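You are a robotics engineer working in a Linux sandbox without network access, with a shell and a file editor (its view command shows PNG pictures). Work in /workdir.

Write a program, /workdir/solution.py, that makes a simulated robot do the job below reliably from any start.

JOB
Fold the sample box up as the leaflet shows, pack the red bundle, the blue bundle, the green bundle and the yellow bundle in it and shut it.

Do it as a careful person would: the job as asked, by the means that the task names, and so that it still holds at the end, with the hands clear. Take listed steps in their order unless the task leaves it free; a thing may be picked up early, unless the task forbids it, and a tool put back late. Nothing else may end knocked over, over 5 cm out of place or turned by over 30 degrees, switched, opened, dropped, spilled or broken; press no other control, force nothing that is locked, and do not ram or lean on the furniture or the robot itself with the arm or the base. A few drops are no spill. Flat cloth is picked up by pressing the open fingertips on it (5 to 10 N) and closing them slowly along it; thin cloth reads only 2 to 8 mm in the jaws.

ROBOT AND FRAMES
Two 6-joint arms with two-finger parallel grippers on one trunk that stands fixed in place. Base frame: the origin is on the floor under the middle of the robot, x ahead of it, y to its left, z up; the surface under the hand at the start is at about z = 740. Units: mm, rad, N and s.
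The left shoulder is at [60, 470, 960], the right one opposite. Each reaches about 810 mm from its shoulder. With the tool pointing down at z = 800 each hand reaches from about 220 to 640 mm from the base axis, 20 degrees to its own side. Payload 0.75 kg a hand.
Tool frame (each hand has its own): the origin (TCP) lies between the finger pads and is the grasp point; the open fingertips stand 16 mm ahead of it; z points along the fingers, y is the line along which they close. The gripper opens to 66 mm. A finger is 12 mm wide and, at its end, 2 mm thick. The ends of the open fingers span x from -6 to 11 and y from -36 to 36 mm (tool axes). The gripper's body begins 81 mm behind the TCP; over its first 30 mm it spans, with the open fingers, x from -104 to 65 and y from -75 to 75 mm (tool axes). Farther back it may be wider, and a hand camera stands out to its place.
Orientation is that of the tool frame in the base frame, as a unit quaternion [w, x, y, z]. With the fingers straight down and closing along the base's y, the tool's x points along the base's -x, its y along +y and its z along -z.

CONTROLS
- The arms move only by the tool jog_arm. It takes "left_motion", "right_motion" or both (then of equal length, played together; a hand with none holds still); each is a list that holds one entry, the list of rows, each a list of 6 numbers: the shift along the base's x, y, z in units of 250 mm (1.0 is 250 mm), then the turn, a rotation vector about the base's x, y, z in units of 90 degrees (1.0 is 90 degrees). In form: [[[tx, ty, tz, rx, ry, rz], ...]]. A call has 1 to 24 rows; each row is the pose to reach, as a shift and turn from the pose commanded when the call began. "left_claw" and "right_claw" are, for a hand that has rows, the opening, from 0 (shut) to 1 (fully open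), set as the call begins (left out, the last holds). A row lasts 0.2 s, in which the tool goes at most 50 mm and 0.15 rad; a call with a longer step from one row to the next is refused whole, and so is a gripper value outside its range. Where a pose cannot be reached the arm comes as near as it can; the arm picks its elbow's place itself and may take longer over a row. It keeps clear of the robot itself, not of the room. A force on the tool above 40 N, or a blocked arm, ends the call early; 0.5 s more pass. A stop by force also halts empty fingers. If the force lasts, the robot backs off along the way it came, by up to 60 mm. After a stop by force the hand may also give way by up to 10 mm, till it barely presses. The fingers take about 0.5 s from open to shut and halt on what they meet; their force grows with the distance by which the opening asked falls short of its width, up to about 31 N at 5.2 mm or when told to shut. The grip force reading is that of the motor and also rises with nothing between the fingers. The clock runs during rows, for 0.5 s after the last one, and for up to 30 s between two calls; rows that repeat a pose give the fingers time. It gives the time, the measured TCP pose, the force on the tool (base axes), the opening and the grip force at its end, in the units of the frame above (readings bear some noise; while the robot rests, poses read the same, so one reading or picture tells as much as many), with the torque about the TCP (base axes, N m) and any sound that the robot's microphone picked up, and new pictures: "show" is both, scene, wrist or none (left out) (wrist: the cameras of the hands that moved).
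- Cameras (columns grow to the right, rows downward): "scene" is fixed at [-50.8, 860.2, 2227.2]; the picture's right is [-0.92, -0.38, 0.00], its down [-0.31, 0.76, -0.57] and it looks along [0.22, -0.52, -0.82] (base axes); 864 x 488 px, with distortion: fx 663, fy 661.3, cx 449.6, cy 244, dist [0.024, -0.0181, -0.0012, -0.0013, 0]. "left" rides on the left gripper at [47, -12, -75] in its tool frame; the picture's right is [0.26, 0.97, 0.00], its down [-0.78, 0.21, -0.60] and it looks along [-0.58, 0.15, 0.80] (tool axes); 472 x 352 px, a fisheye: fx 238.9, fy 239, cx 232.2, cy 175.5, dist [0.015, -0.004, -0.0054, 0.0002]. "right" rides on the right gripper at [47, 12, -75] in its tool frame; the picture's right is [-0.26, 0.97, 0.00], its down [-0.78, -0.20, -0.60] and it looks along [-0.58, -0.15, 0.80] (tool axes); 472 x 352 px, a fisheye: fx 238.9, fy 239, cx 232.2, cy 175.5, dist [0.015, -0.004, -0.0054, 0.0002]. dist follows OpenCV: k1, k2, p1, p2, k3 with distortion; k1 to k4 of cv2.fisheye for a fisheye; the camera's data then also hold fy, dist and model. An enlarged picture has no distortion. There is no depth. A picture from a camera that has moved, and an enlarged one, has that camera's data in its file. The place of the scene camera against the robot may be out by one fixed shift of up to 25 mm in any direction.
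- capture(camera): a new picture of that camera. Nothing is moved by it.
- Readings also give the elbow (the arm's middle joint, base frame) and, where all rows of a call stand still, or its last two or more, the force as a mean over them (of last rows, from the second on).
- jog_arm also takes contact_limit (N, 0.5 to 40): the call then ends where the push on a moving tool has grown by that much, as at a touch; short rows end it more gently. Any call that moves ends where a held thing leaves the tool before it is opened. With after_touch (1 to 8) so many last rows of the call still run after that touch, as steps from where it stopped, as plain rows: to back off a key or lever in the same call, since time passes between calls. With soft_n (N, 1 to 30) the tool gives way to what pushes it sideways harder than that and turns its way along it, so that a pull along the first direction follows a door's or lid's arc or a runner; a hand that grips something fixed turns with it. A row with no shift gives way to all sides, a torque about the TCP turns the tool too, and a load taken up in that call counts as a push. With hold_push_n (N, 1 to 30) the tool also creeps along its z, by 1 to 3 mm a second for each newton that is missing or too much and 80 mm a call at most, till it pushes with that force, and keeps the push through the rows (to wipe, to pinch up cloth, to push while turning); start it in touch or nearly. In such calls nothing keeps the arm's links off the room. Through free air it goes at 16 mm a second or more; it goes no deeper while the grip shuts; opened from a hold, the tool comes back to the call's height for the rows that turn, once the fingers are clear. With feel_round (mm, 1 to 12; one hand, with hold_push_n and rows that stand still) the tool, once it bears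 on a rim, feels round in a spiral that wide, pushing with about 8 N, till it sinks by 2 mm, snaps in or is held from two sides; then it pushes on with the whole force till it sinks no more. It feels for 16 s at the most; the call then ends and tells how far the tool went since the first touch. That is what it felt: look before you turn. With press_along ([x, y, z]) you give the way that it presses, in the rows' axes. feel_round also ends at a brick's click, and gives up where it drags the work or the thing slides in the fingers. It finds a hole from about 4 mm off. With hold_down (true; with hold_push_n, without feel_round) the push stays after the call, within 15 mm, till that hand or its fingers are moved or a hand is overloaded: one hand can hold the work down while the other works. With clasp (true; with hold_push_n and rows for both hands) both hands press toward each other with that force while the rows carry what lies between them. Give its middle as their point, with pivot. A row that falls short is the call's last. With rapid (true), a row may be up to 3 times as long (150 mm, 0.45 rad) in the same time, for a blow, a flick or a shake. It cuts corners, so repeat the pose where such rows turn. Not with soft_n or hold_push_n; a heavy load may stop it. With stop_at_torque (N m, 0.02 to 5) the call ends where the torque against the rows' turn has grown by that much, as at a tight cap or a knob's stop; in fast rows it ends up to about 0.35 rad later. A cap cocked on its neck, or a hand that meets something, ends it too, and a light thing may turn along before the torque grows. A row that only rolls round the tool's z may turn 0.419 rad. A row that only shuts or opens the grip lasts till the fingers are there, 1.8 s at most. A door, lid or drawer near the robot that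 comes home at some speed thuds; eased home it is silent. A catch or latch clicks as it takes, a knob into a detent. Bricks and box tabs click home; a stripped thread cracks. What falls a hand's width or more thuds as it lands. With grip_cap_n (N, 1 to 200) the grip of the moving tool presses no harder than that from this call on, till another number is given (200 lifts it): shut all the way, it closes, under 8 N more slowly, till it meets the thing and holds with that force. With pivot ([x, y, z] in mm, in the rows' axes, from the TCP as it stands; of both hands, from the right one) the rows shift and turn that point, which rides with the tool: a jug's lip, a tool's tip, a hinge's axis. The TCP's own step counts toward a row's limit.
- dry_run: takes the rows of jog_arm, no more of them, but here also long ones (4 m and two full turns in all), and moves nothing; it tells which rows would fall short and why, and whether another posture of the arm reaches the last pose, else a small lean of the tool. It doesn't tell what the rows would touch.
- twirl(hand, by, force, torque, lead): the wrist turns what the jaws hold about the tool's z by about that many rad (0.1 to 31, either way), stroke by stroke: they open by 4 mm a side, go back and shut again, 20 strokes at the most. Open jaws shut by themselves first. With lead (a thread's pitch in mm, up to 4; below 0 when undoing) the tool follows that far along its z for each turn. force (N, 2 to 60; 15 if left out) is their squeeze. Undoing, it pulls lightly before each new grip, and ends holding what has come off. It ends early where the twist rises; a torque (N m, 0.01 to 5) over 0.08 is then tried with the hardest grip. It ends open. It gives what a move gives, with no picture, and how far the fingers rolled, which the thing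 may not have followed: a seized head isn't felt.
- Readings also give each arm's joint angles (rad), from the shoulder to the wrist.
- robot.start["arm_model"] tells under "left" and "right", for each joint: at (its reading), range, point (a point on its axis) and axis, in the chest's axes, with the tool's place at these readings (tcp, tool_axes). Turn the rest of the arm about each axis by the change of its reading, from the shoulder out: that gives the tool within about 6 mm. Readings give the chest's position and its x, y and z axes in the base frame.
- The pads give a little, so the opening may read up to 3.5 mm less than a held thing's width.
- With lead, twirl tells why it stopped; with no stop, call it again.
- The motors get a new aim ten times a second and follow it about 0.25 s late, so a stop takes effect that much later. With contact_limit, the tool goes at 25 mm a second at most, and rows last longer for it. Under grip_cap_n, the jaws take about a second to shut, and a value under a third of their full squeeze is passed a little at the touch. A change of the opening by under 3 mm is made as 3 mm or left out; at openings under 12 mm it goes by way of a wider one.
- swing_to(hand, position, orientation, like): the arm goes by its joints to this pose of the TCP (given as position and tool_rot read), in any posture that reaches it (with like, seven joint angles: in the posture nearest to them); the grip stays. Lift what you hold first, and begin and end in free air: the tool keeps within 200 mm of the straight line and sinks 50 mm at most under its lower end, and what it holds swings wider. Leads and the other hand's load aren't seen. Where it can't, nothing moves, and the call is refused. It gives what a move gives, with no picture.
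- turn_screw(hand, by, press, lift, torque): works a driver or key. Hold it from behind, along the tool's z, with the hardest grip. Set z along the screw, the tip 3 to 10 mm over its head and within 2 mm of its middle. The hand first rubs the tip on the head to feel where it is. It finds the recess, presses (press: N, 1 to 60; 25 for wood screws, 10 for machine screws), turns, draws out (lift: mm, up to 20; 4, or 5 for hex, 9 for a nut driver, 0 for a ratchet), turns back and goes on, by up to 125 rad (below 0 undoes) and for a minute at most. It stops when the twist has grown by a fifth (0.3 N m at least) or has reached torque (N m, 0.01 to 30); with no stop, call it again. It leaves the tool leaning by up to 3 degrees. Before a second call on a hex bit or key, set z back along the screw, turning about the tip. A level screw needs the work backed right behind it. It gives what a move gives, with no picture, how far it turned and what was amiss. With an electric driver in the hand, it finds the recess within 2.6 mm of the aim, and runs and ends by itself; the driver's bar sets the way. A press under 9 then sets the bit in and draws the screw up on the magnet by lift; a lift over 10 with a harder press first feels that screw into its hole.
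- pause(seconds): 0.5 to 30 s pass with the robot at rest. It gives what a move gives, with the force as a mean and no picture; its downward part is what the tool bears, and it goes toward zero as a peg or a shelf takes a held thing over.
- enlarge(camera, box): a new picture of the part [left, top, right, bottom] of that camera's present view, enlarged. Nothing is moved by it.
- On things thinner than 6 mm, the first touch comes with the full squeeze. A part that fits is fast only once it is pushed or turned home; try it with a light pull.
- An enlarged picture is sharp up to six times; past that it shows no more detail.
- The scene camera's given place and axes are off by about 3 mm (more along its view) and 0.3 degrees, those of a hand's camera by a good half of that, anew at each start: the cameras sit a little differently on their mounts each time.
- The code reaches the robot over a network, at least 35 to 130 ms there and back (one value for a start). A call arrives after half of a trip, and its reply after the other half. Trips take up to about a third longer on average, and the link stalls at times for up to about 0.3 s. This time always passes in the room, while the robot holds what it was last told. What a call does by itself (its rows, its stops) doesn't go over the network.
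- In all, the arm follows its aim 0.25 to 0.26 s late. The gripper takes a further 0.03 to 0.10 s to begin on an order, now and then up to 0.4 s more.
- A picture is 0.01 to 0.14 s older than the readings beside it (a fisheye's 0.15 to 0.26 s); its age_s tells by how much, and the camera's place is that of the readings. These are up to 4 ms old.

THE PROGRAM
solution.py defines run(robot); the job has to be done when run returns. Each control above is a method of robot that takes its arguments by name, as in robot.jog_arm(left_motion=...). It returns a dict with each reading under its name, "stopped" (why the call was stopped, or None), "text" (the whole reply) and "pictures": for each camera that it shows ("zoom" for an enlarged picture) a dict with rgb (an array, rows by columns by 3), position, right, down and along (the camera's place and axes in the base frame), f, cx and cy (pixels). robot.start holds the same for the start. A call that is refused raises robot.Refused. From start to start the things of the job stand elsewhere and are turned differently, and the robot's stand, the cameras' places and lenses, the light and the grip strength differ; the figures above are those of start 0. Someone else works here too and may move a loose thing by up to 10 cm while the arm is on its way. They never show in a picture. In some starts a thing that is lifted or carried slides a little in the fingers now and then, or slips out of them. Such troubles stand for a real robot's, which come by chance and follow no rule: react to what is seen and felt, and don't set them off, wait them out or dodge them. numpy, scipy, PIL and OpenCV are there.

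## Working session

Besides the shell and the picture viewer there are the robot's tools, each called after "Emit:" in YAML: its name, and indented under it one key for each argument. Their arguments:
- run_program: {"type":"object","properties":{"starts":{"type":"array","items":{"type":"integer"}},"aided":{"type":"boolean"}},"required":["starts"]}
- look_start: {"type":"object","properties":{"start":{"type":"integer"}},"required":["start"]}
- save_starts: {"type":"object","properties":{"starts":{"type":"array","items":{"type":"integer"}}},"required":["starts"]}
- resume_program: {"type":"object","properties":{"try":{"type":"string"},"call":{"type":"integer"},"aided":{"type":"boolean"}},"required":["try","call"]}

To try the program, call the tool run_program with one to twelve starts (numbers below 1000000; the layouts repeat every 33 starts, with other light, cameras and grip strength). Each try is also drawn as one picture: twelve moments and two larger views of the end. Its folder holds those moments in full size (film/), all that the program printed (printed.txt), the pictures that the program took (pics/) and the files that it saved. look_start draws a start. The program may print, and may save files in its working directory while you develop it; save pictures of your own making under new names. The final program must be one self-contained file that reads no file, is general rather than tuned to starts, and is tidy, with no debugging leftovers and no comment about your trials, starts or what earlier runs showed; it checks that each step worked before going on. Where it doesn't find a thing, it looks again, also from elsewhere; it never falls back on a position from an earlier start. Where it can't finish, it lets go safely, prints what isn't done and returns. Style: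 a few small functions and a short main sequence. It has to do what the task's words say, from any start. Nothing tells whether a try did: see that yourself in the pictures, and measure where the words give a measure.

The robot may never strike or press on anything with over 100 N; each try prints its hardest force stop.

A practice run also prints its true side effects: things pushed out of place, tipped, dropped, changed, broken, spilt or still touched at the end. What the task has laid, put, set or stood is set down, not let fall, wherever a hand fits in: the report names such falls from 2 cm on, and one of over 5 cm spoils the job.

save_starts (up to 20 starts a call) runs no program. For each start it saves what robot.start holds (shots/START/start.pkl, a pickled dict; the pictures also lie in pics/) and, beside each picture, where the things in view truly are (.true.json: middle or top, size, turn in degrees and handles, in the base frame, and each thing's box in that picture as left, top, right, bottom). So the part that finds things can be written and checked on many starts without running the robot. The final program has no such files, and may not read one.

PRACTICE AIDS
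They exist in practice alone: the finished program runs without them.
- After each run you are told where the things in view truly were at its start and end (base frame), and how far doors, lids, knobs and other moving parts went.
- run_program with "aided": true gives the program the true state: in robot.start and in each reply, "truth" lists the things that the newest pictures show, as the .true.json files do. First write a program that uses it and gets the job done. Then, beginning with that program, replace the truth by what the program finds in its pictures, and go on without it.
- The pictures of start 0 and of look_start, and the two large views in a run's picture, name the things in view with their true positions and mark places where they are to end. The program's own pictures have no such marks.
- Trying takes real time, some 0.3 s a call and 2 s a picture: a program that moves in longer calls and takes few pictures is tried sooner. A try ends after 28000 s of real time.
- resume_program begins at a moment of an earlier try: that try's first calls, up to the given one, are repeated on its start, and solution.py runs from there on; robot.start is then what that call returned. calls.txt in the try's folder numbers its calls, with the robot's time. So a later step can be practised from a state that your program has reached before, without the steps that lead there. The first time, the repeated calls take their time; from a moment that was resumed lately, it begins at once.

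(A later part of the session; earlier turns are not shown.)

View /tmp/sheet0.png

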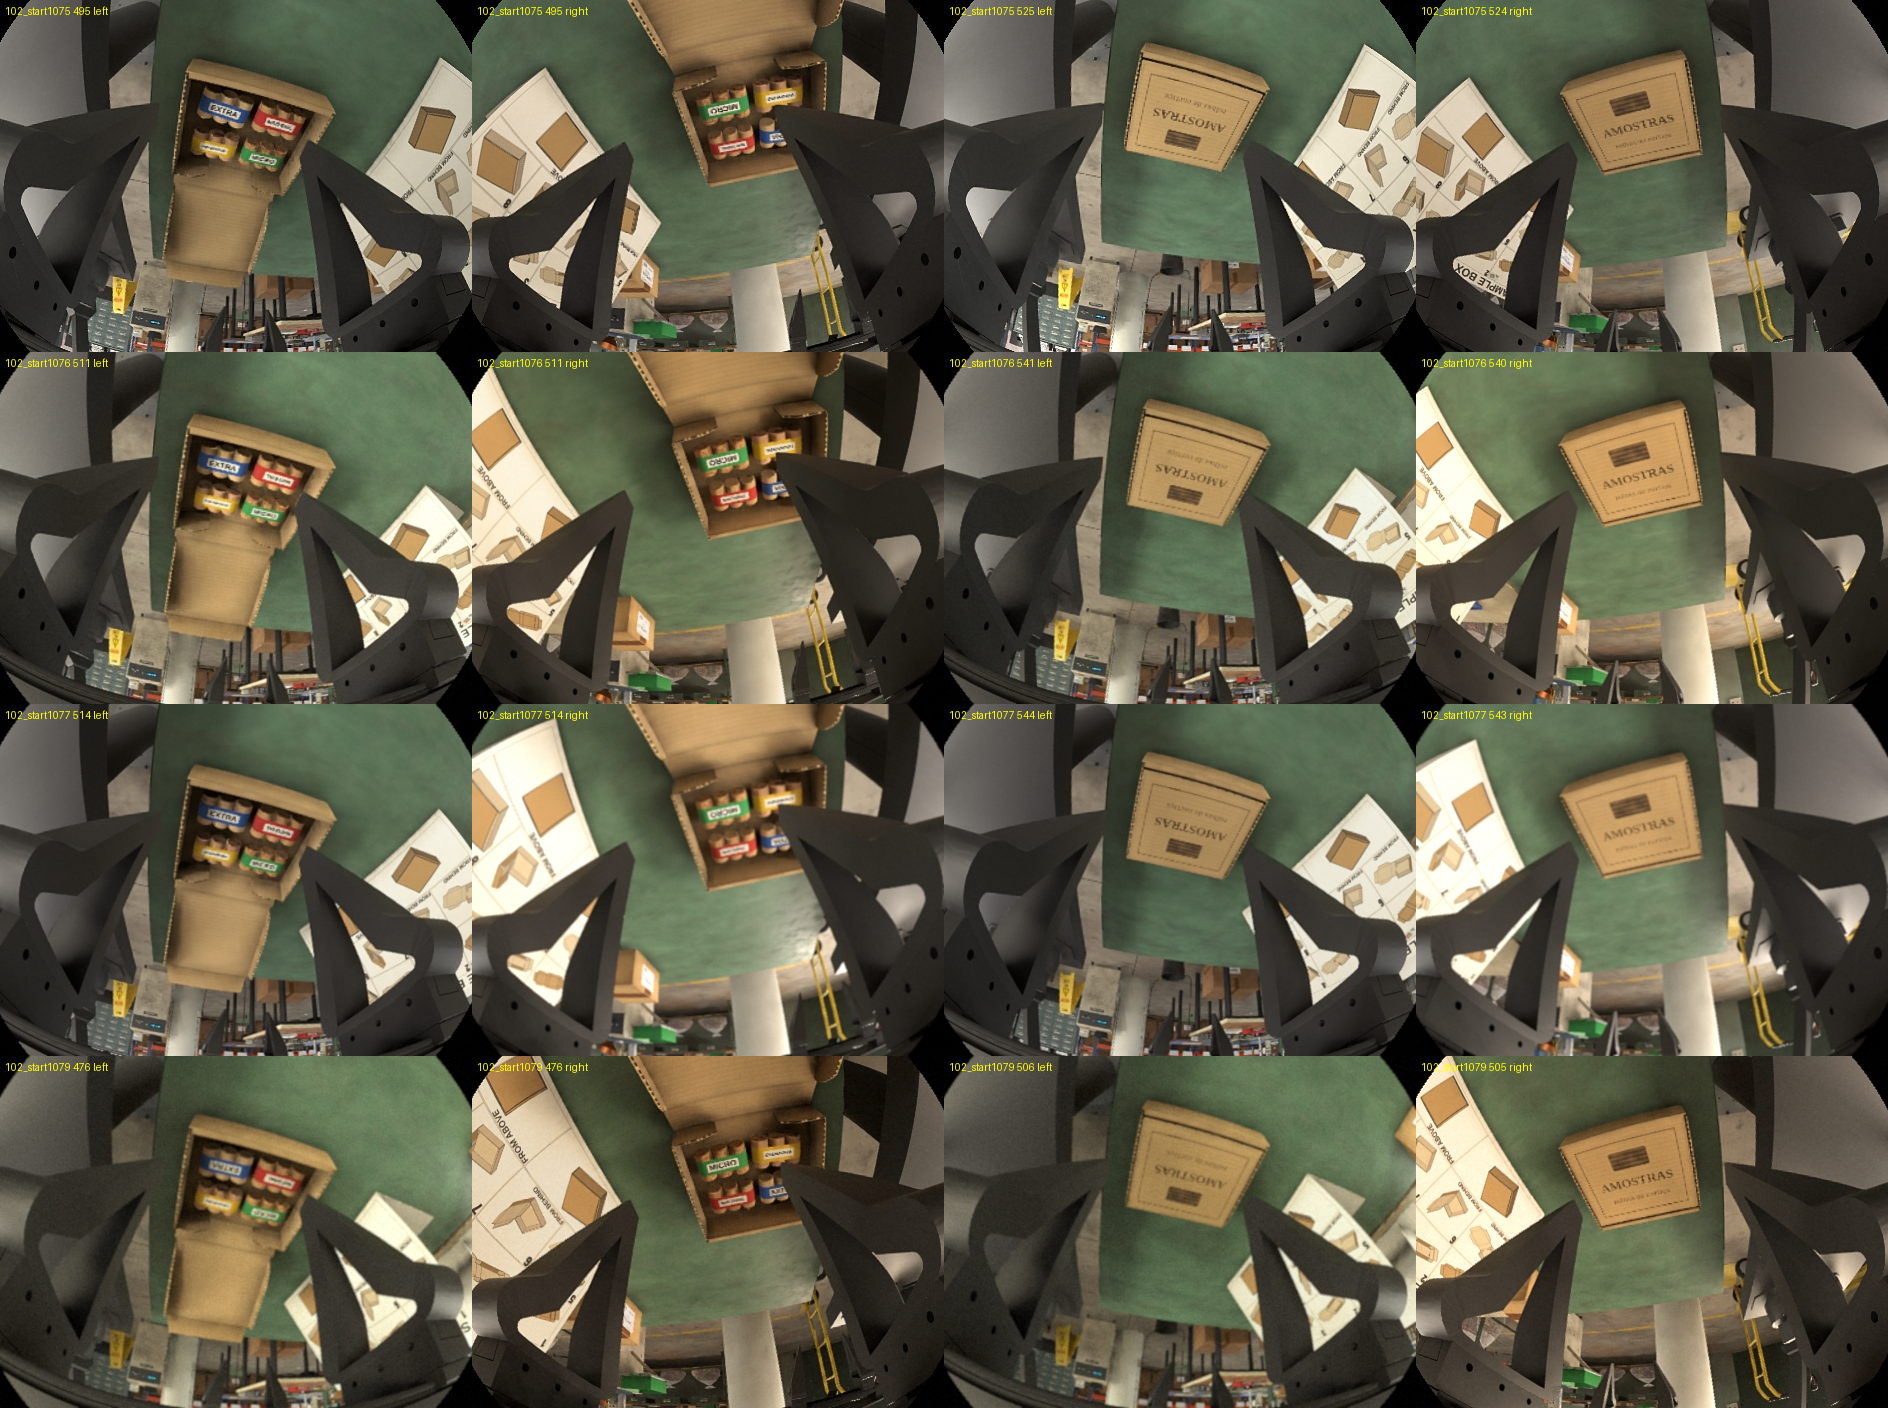

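View /tmp/sheet1.png

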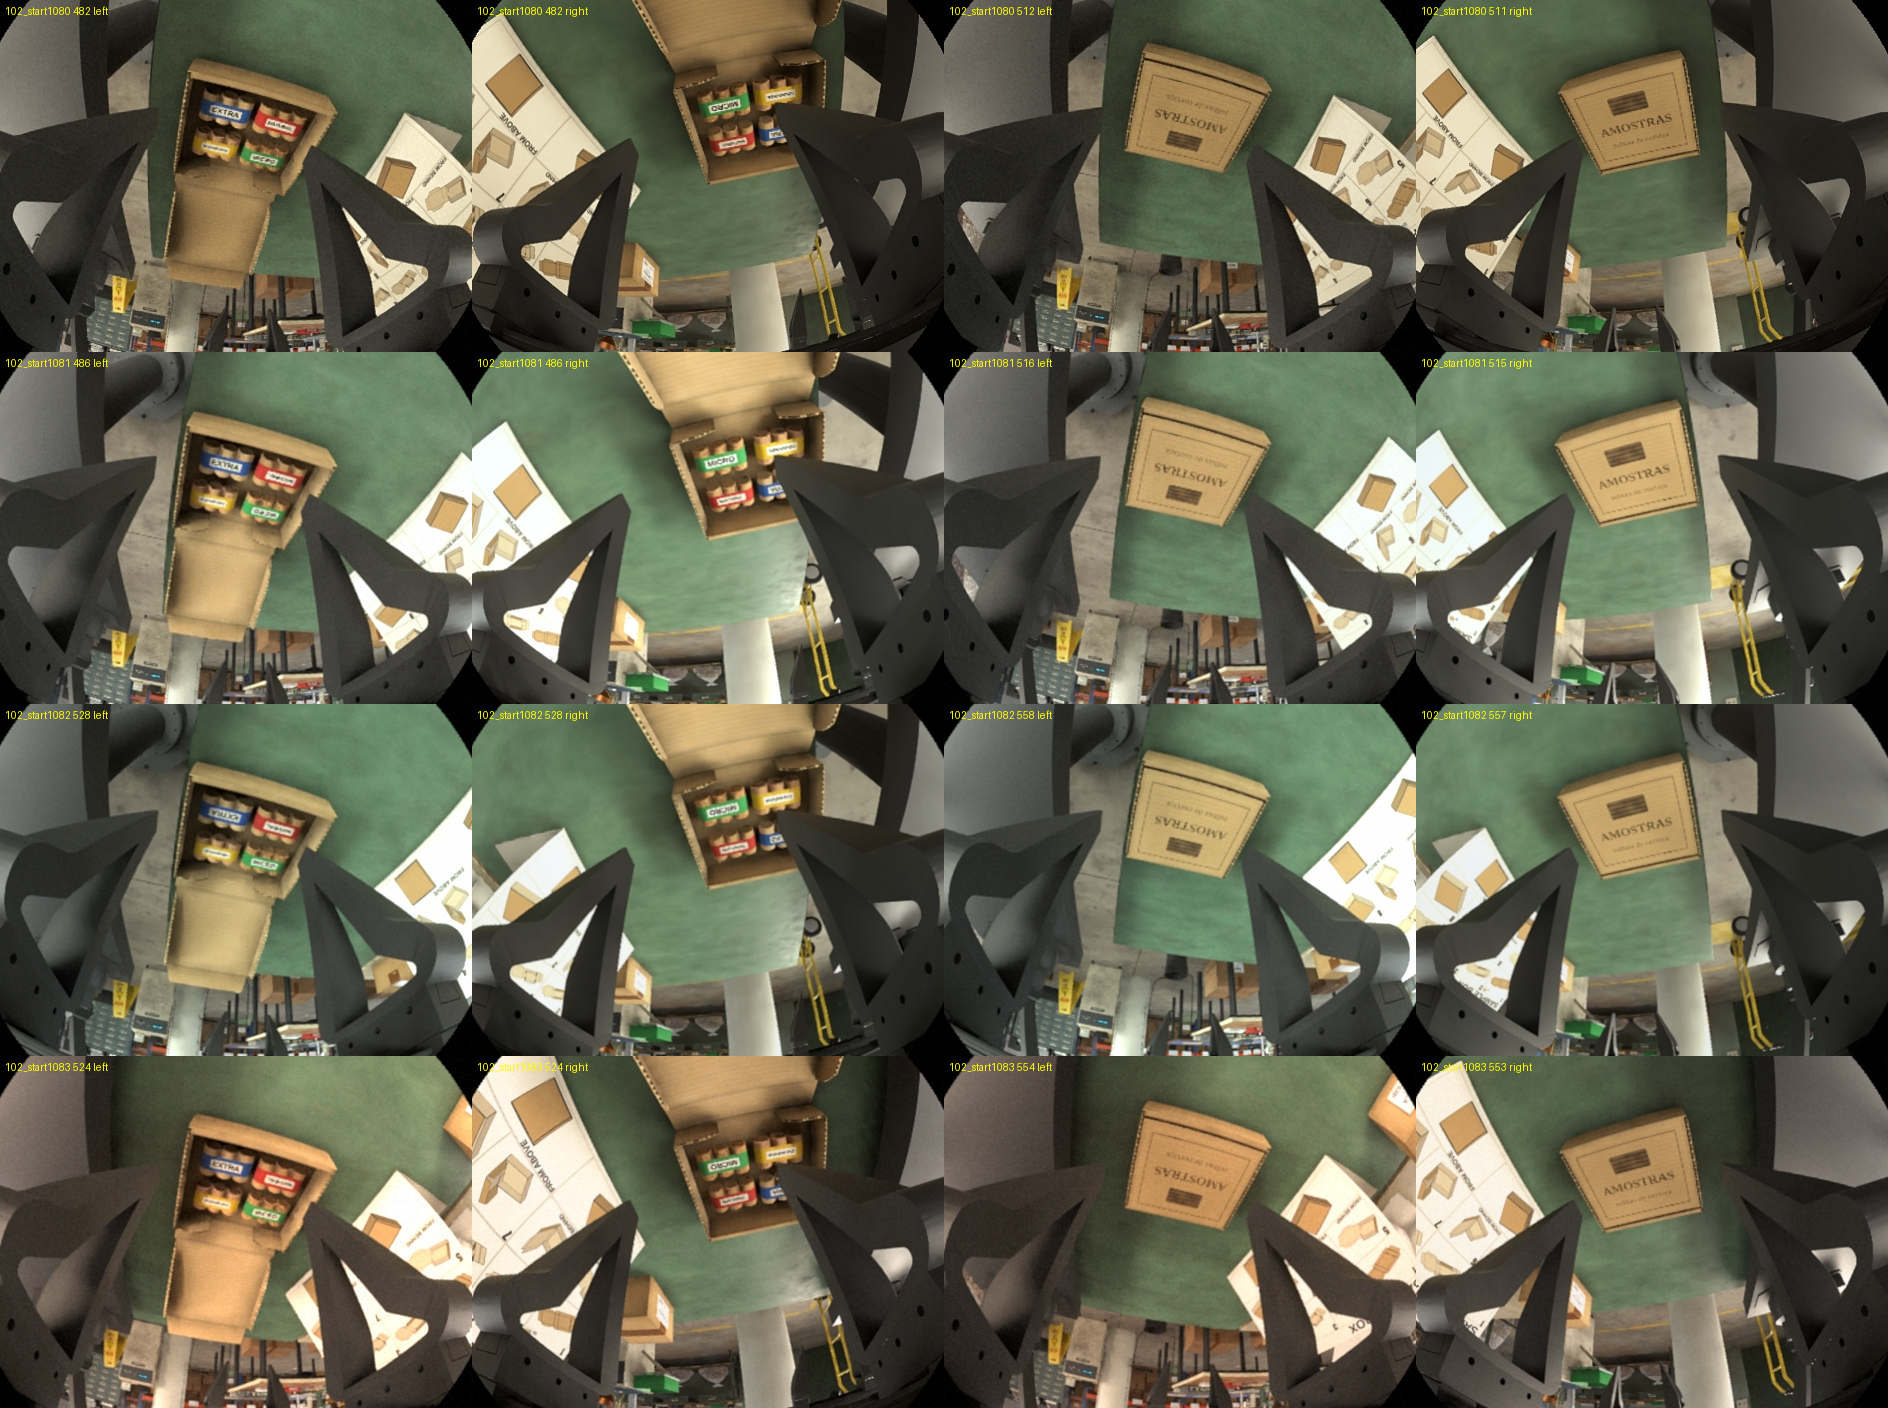

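View /tmp/sheet2.png

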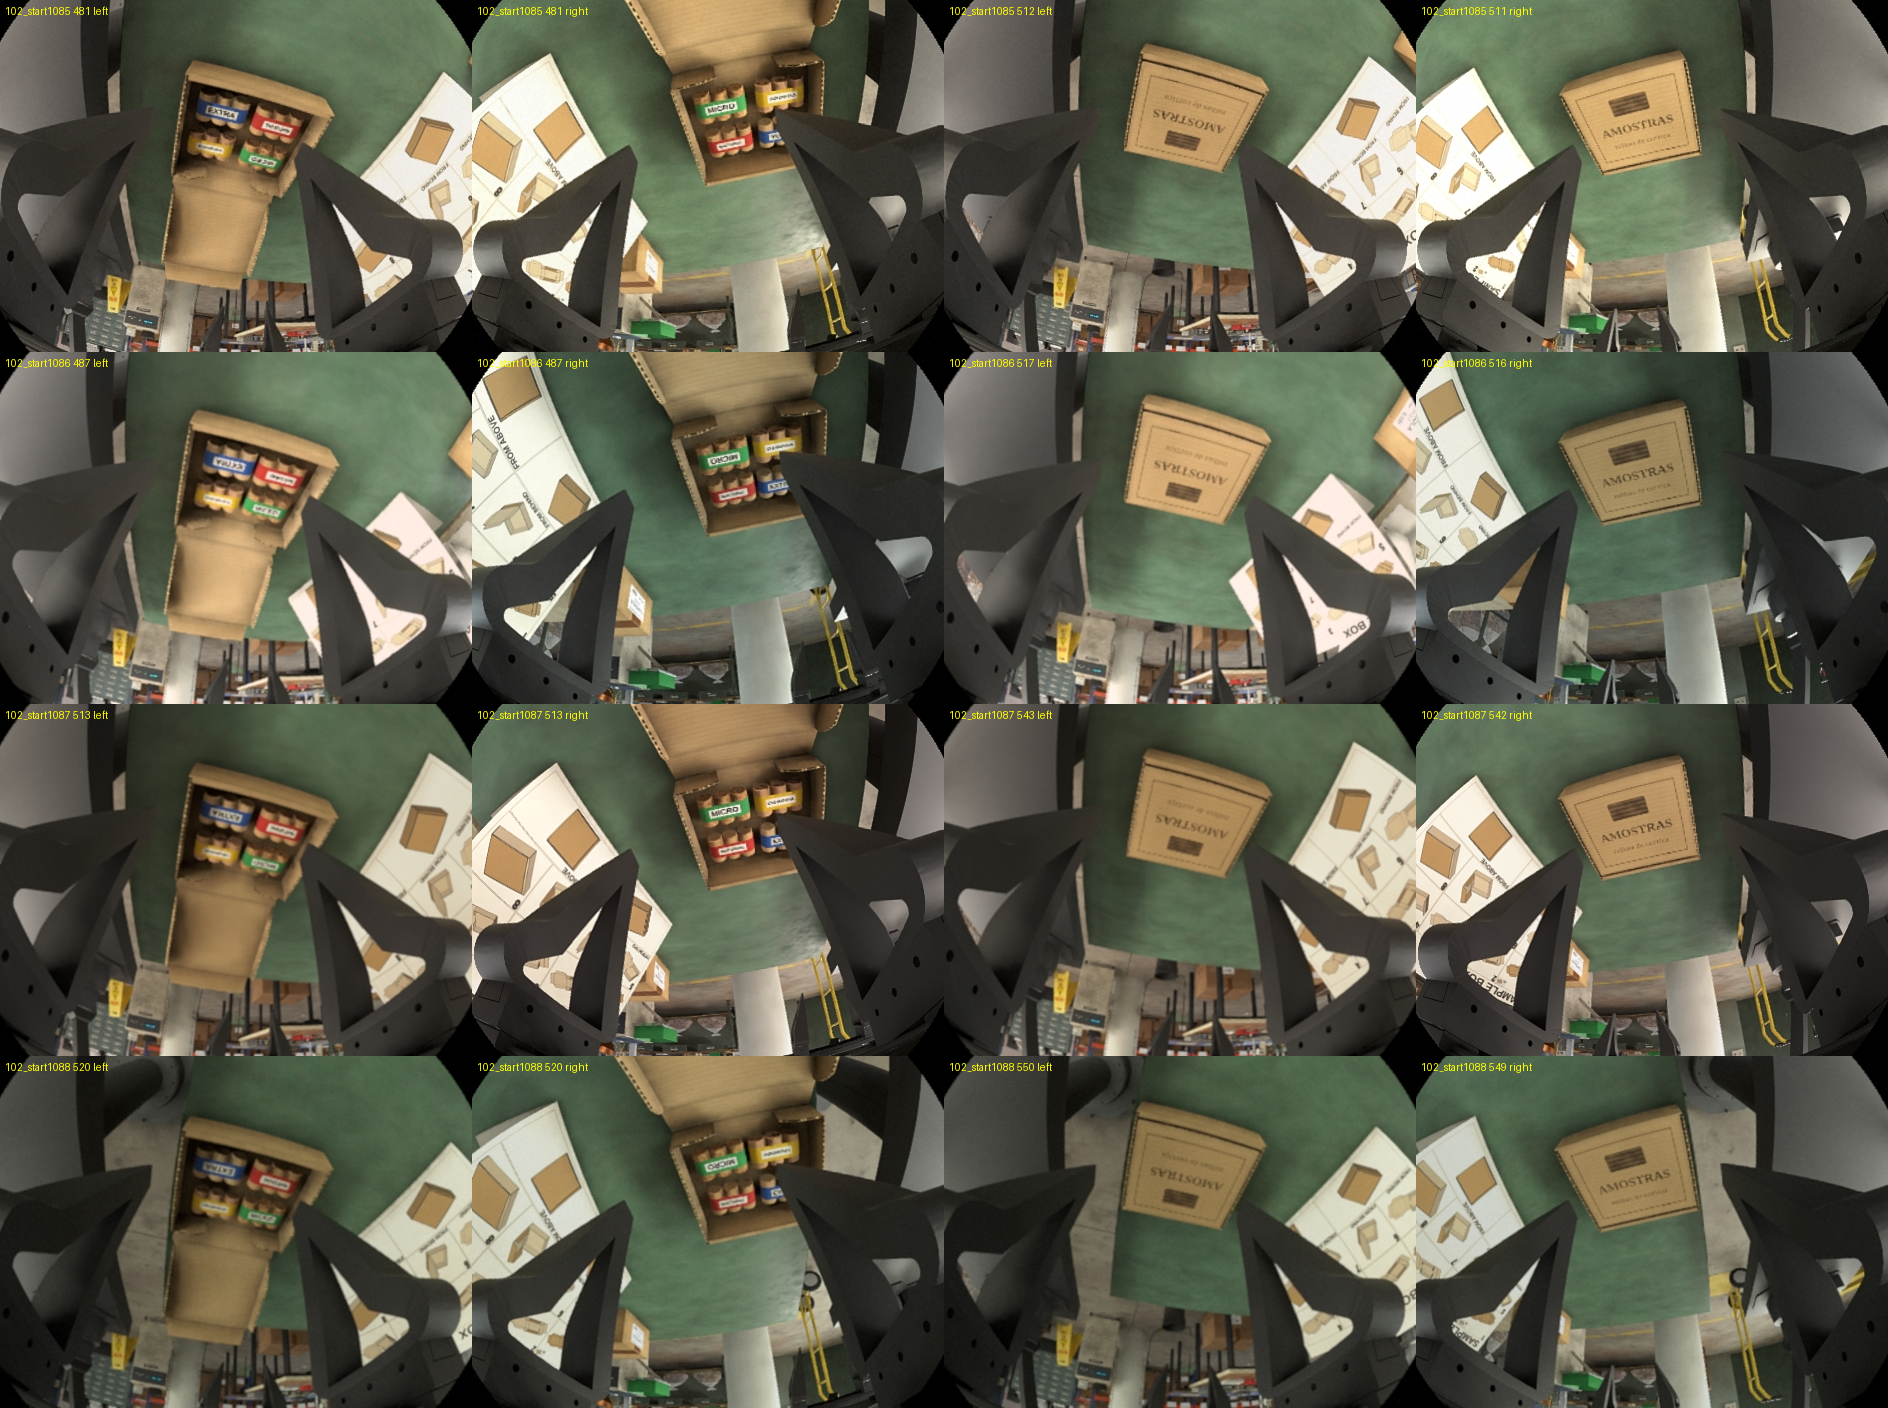

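View /tmp/red1183.png

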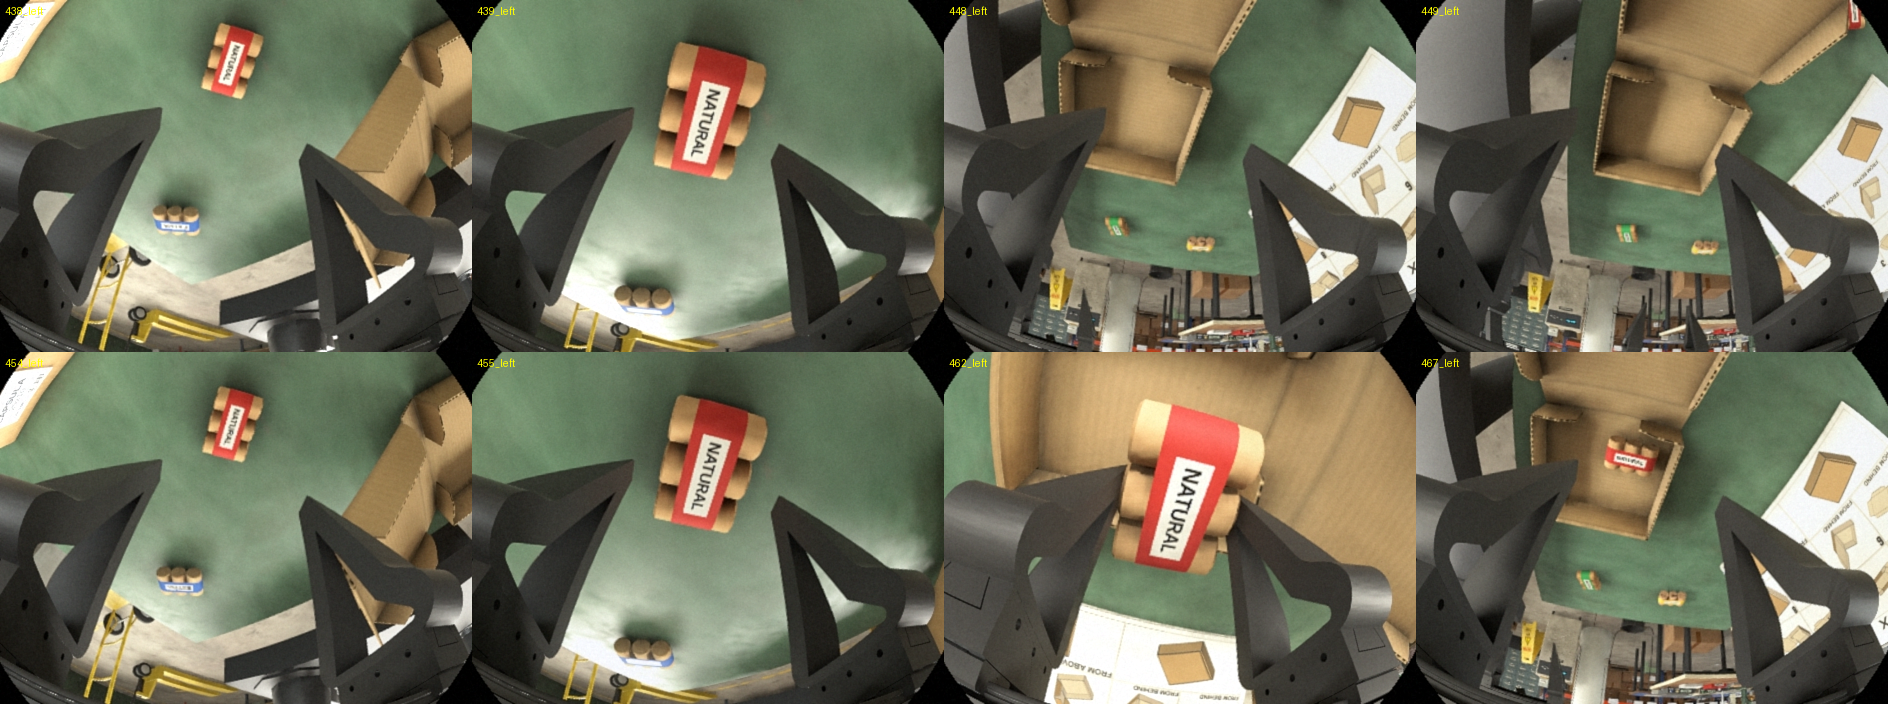

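```bash
cd /workdir; cmp solution.py src/v5/final.py && echo "solution.py is the tested build"; head -22 solution.py; grep -n -i -E "truth|pickle|open\(|debug|todo|trial|earlier run|start [0-9]" solution.py; grep -n -E "^(import|from) " solution.py
```

```text
solution.py is the tested build
"""Fold the sample box up from its flat blank, pack the four bundles in it and shut it.

Folded card springs back, so a panel is bent past its final angle and held there for a moment.
One hand holds the box down while the other folds. After each action the hand cameras measure
the box's place and creases, and the action is repeated until they show it done.

Lengths are in mm, forces in N and torques in N mm. The angles of creases, hands and bundles
are in degrees; those of joints and the box's heading are in rad.
"""
import copy
from collections import namedtuple
from contextlib import suppress

import cv2
import numpy as np
from numpy.linalg import norm
from scipy.spatial.transform import Rotation

TABLE = 740.0
UP = np.array([0.0, 0.0, 1.0])
DOWN = np.diag([-1.0, 1.0, -1.0])  # tool axes with the fingers down, closing along y
NO_PUSH = np.zeros(3)
10:import copy
11:from collections import namedtuple
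12:from contextlib import suppress
14:import cv2
15:import numpy as np
16:from numpy.linalg import norm
17:from scipy.spatial.transform import Rotation
```

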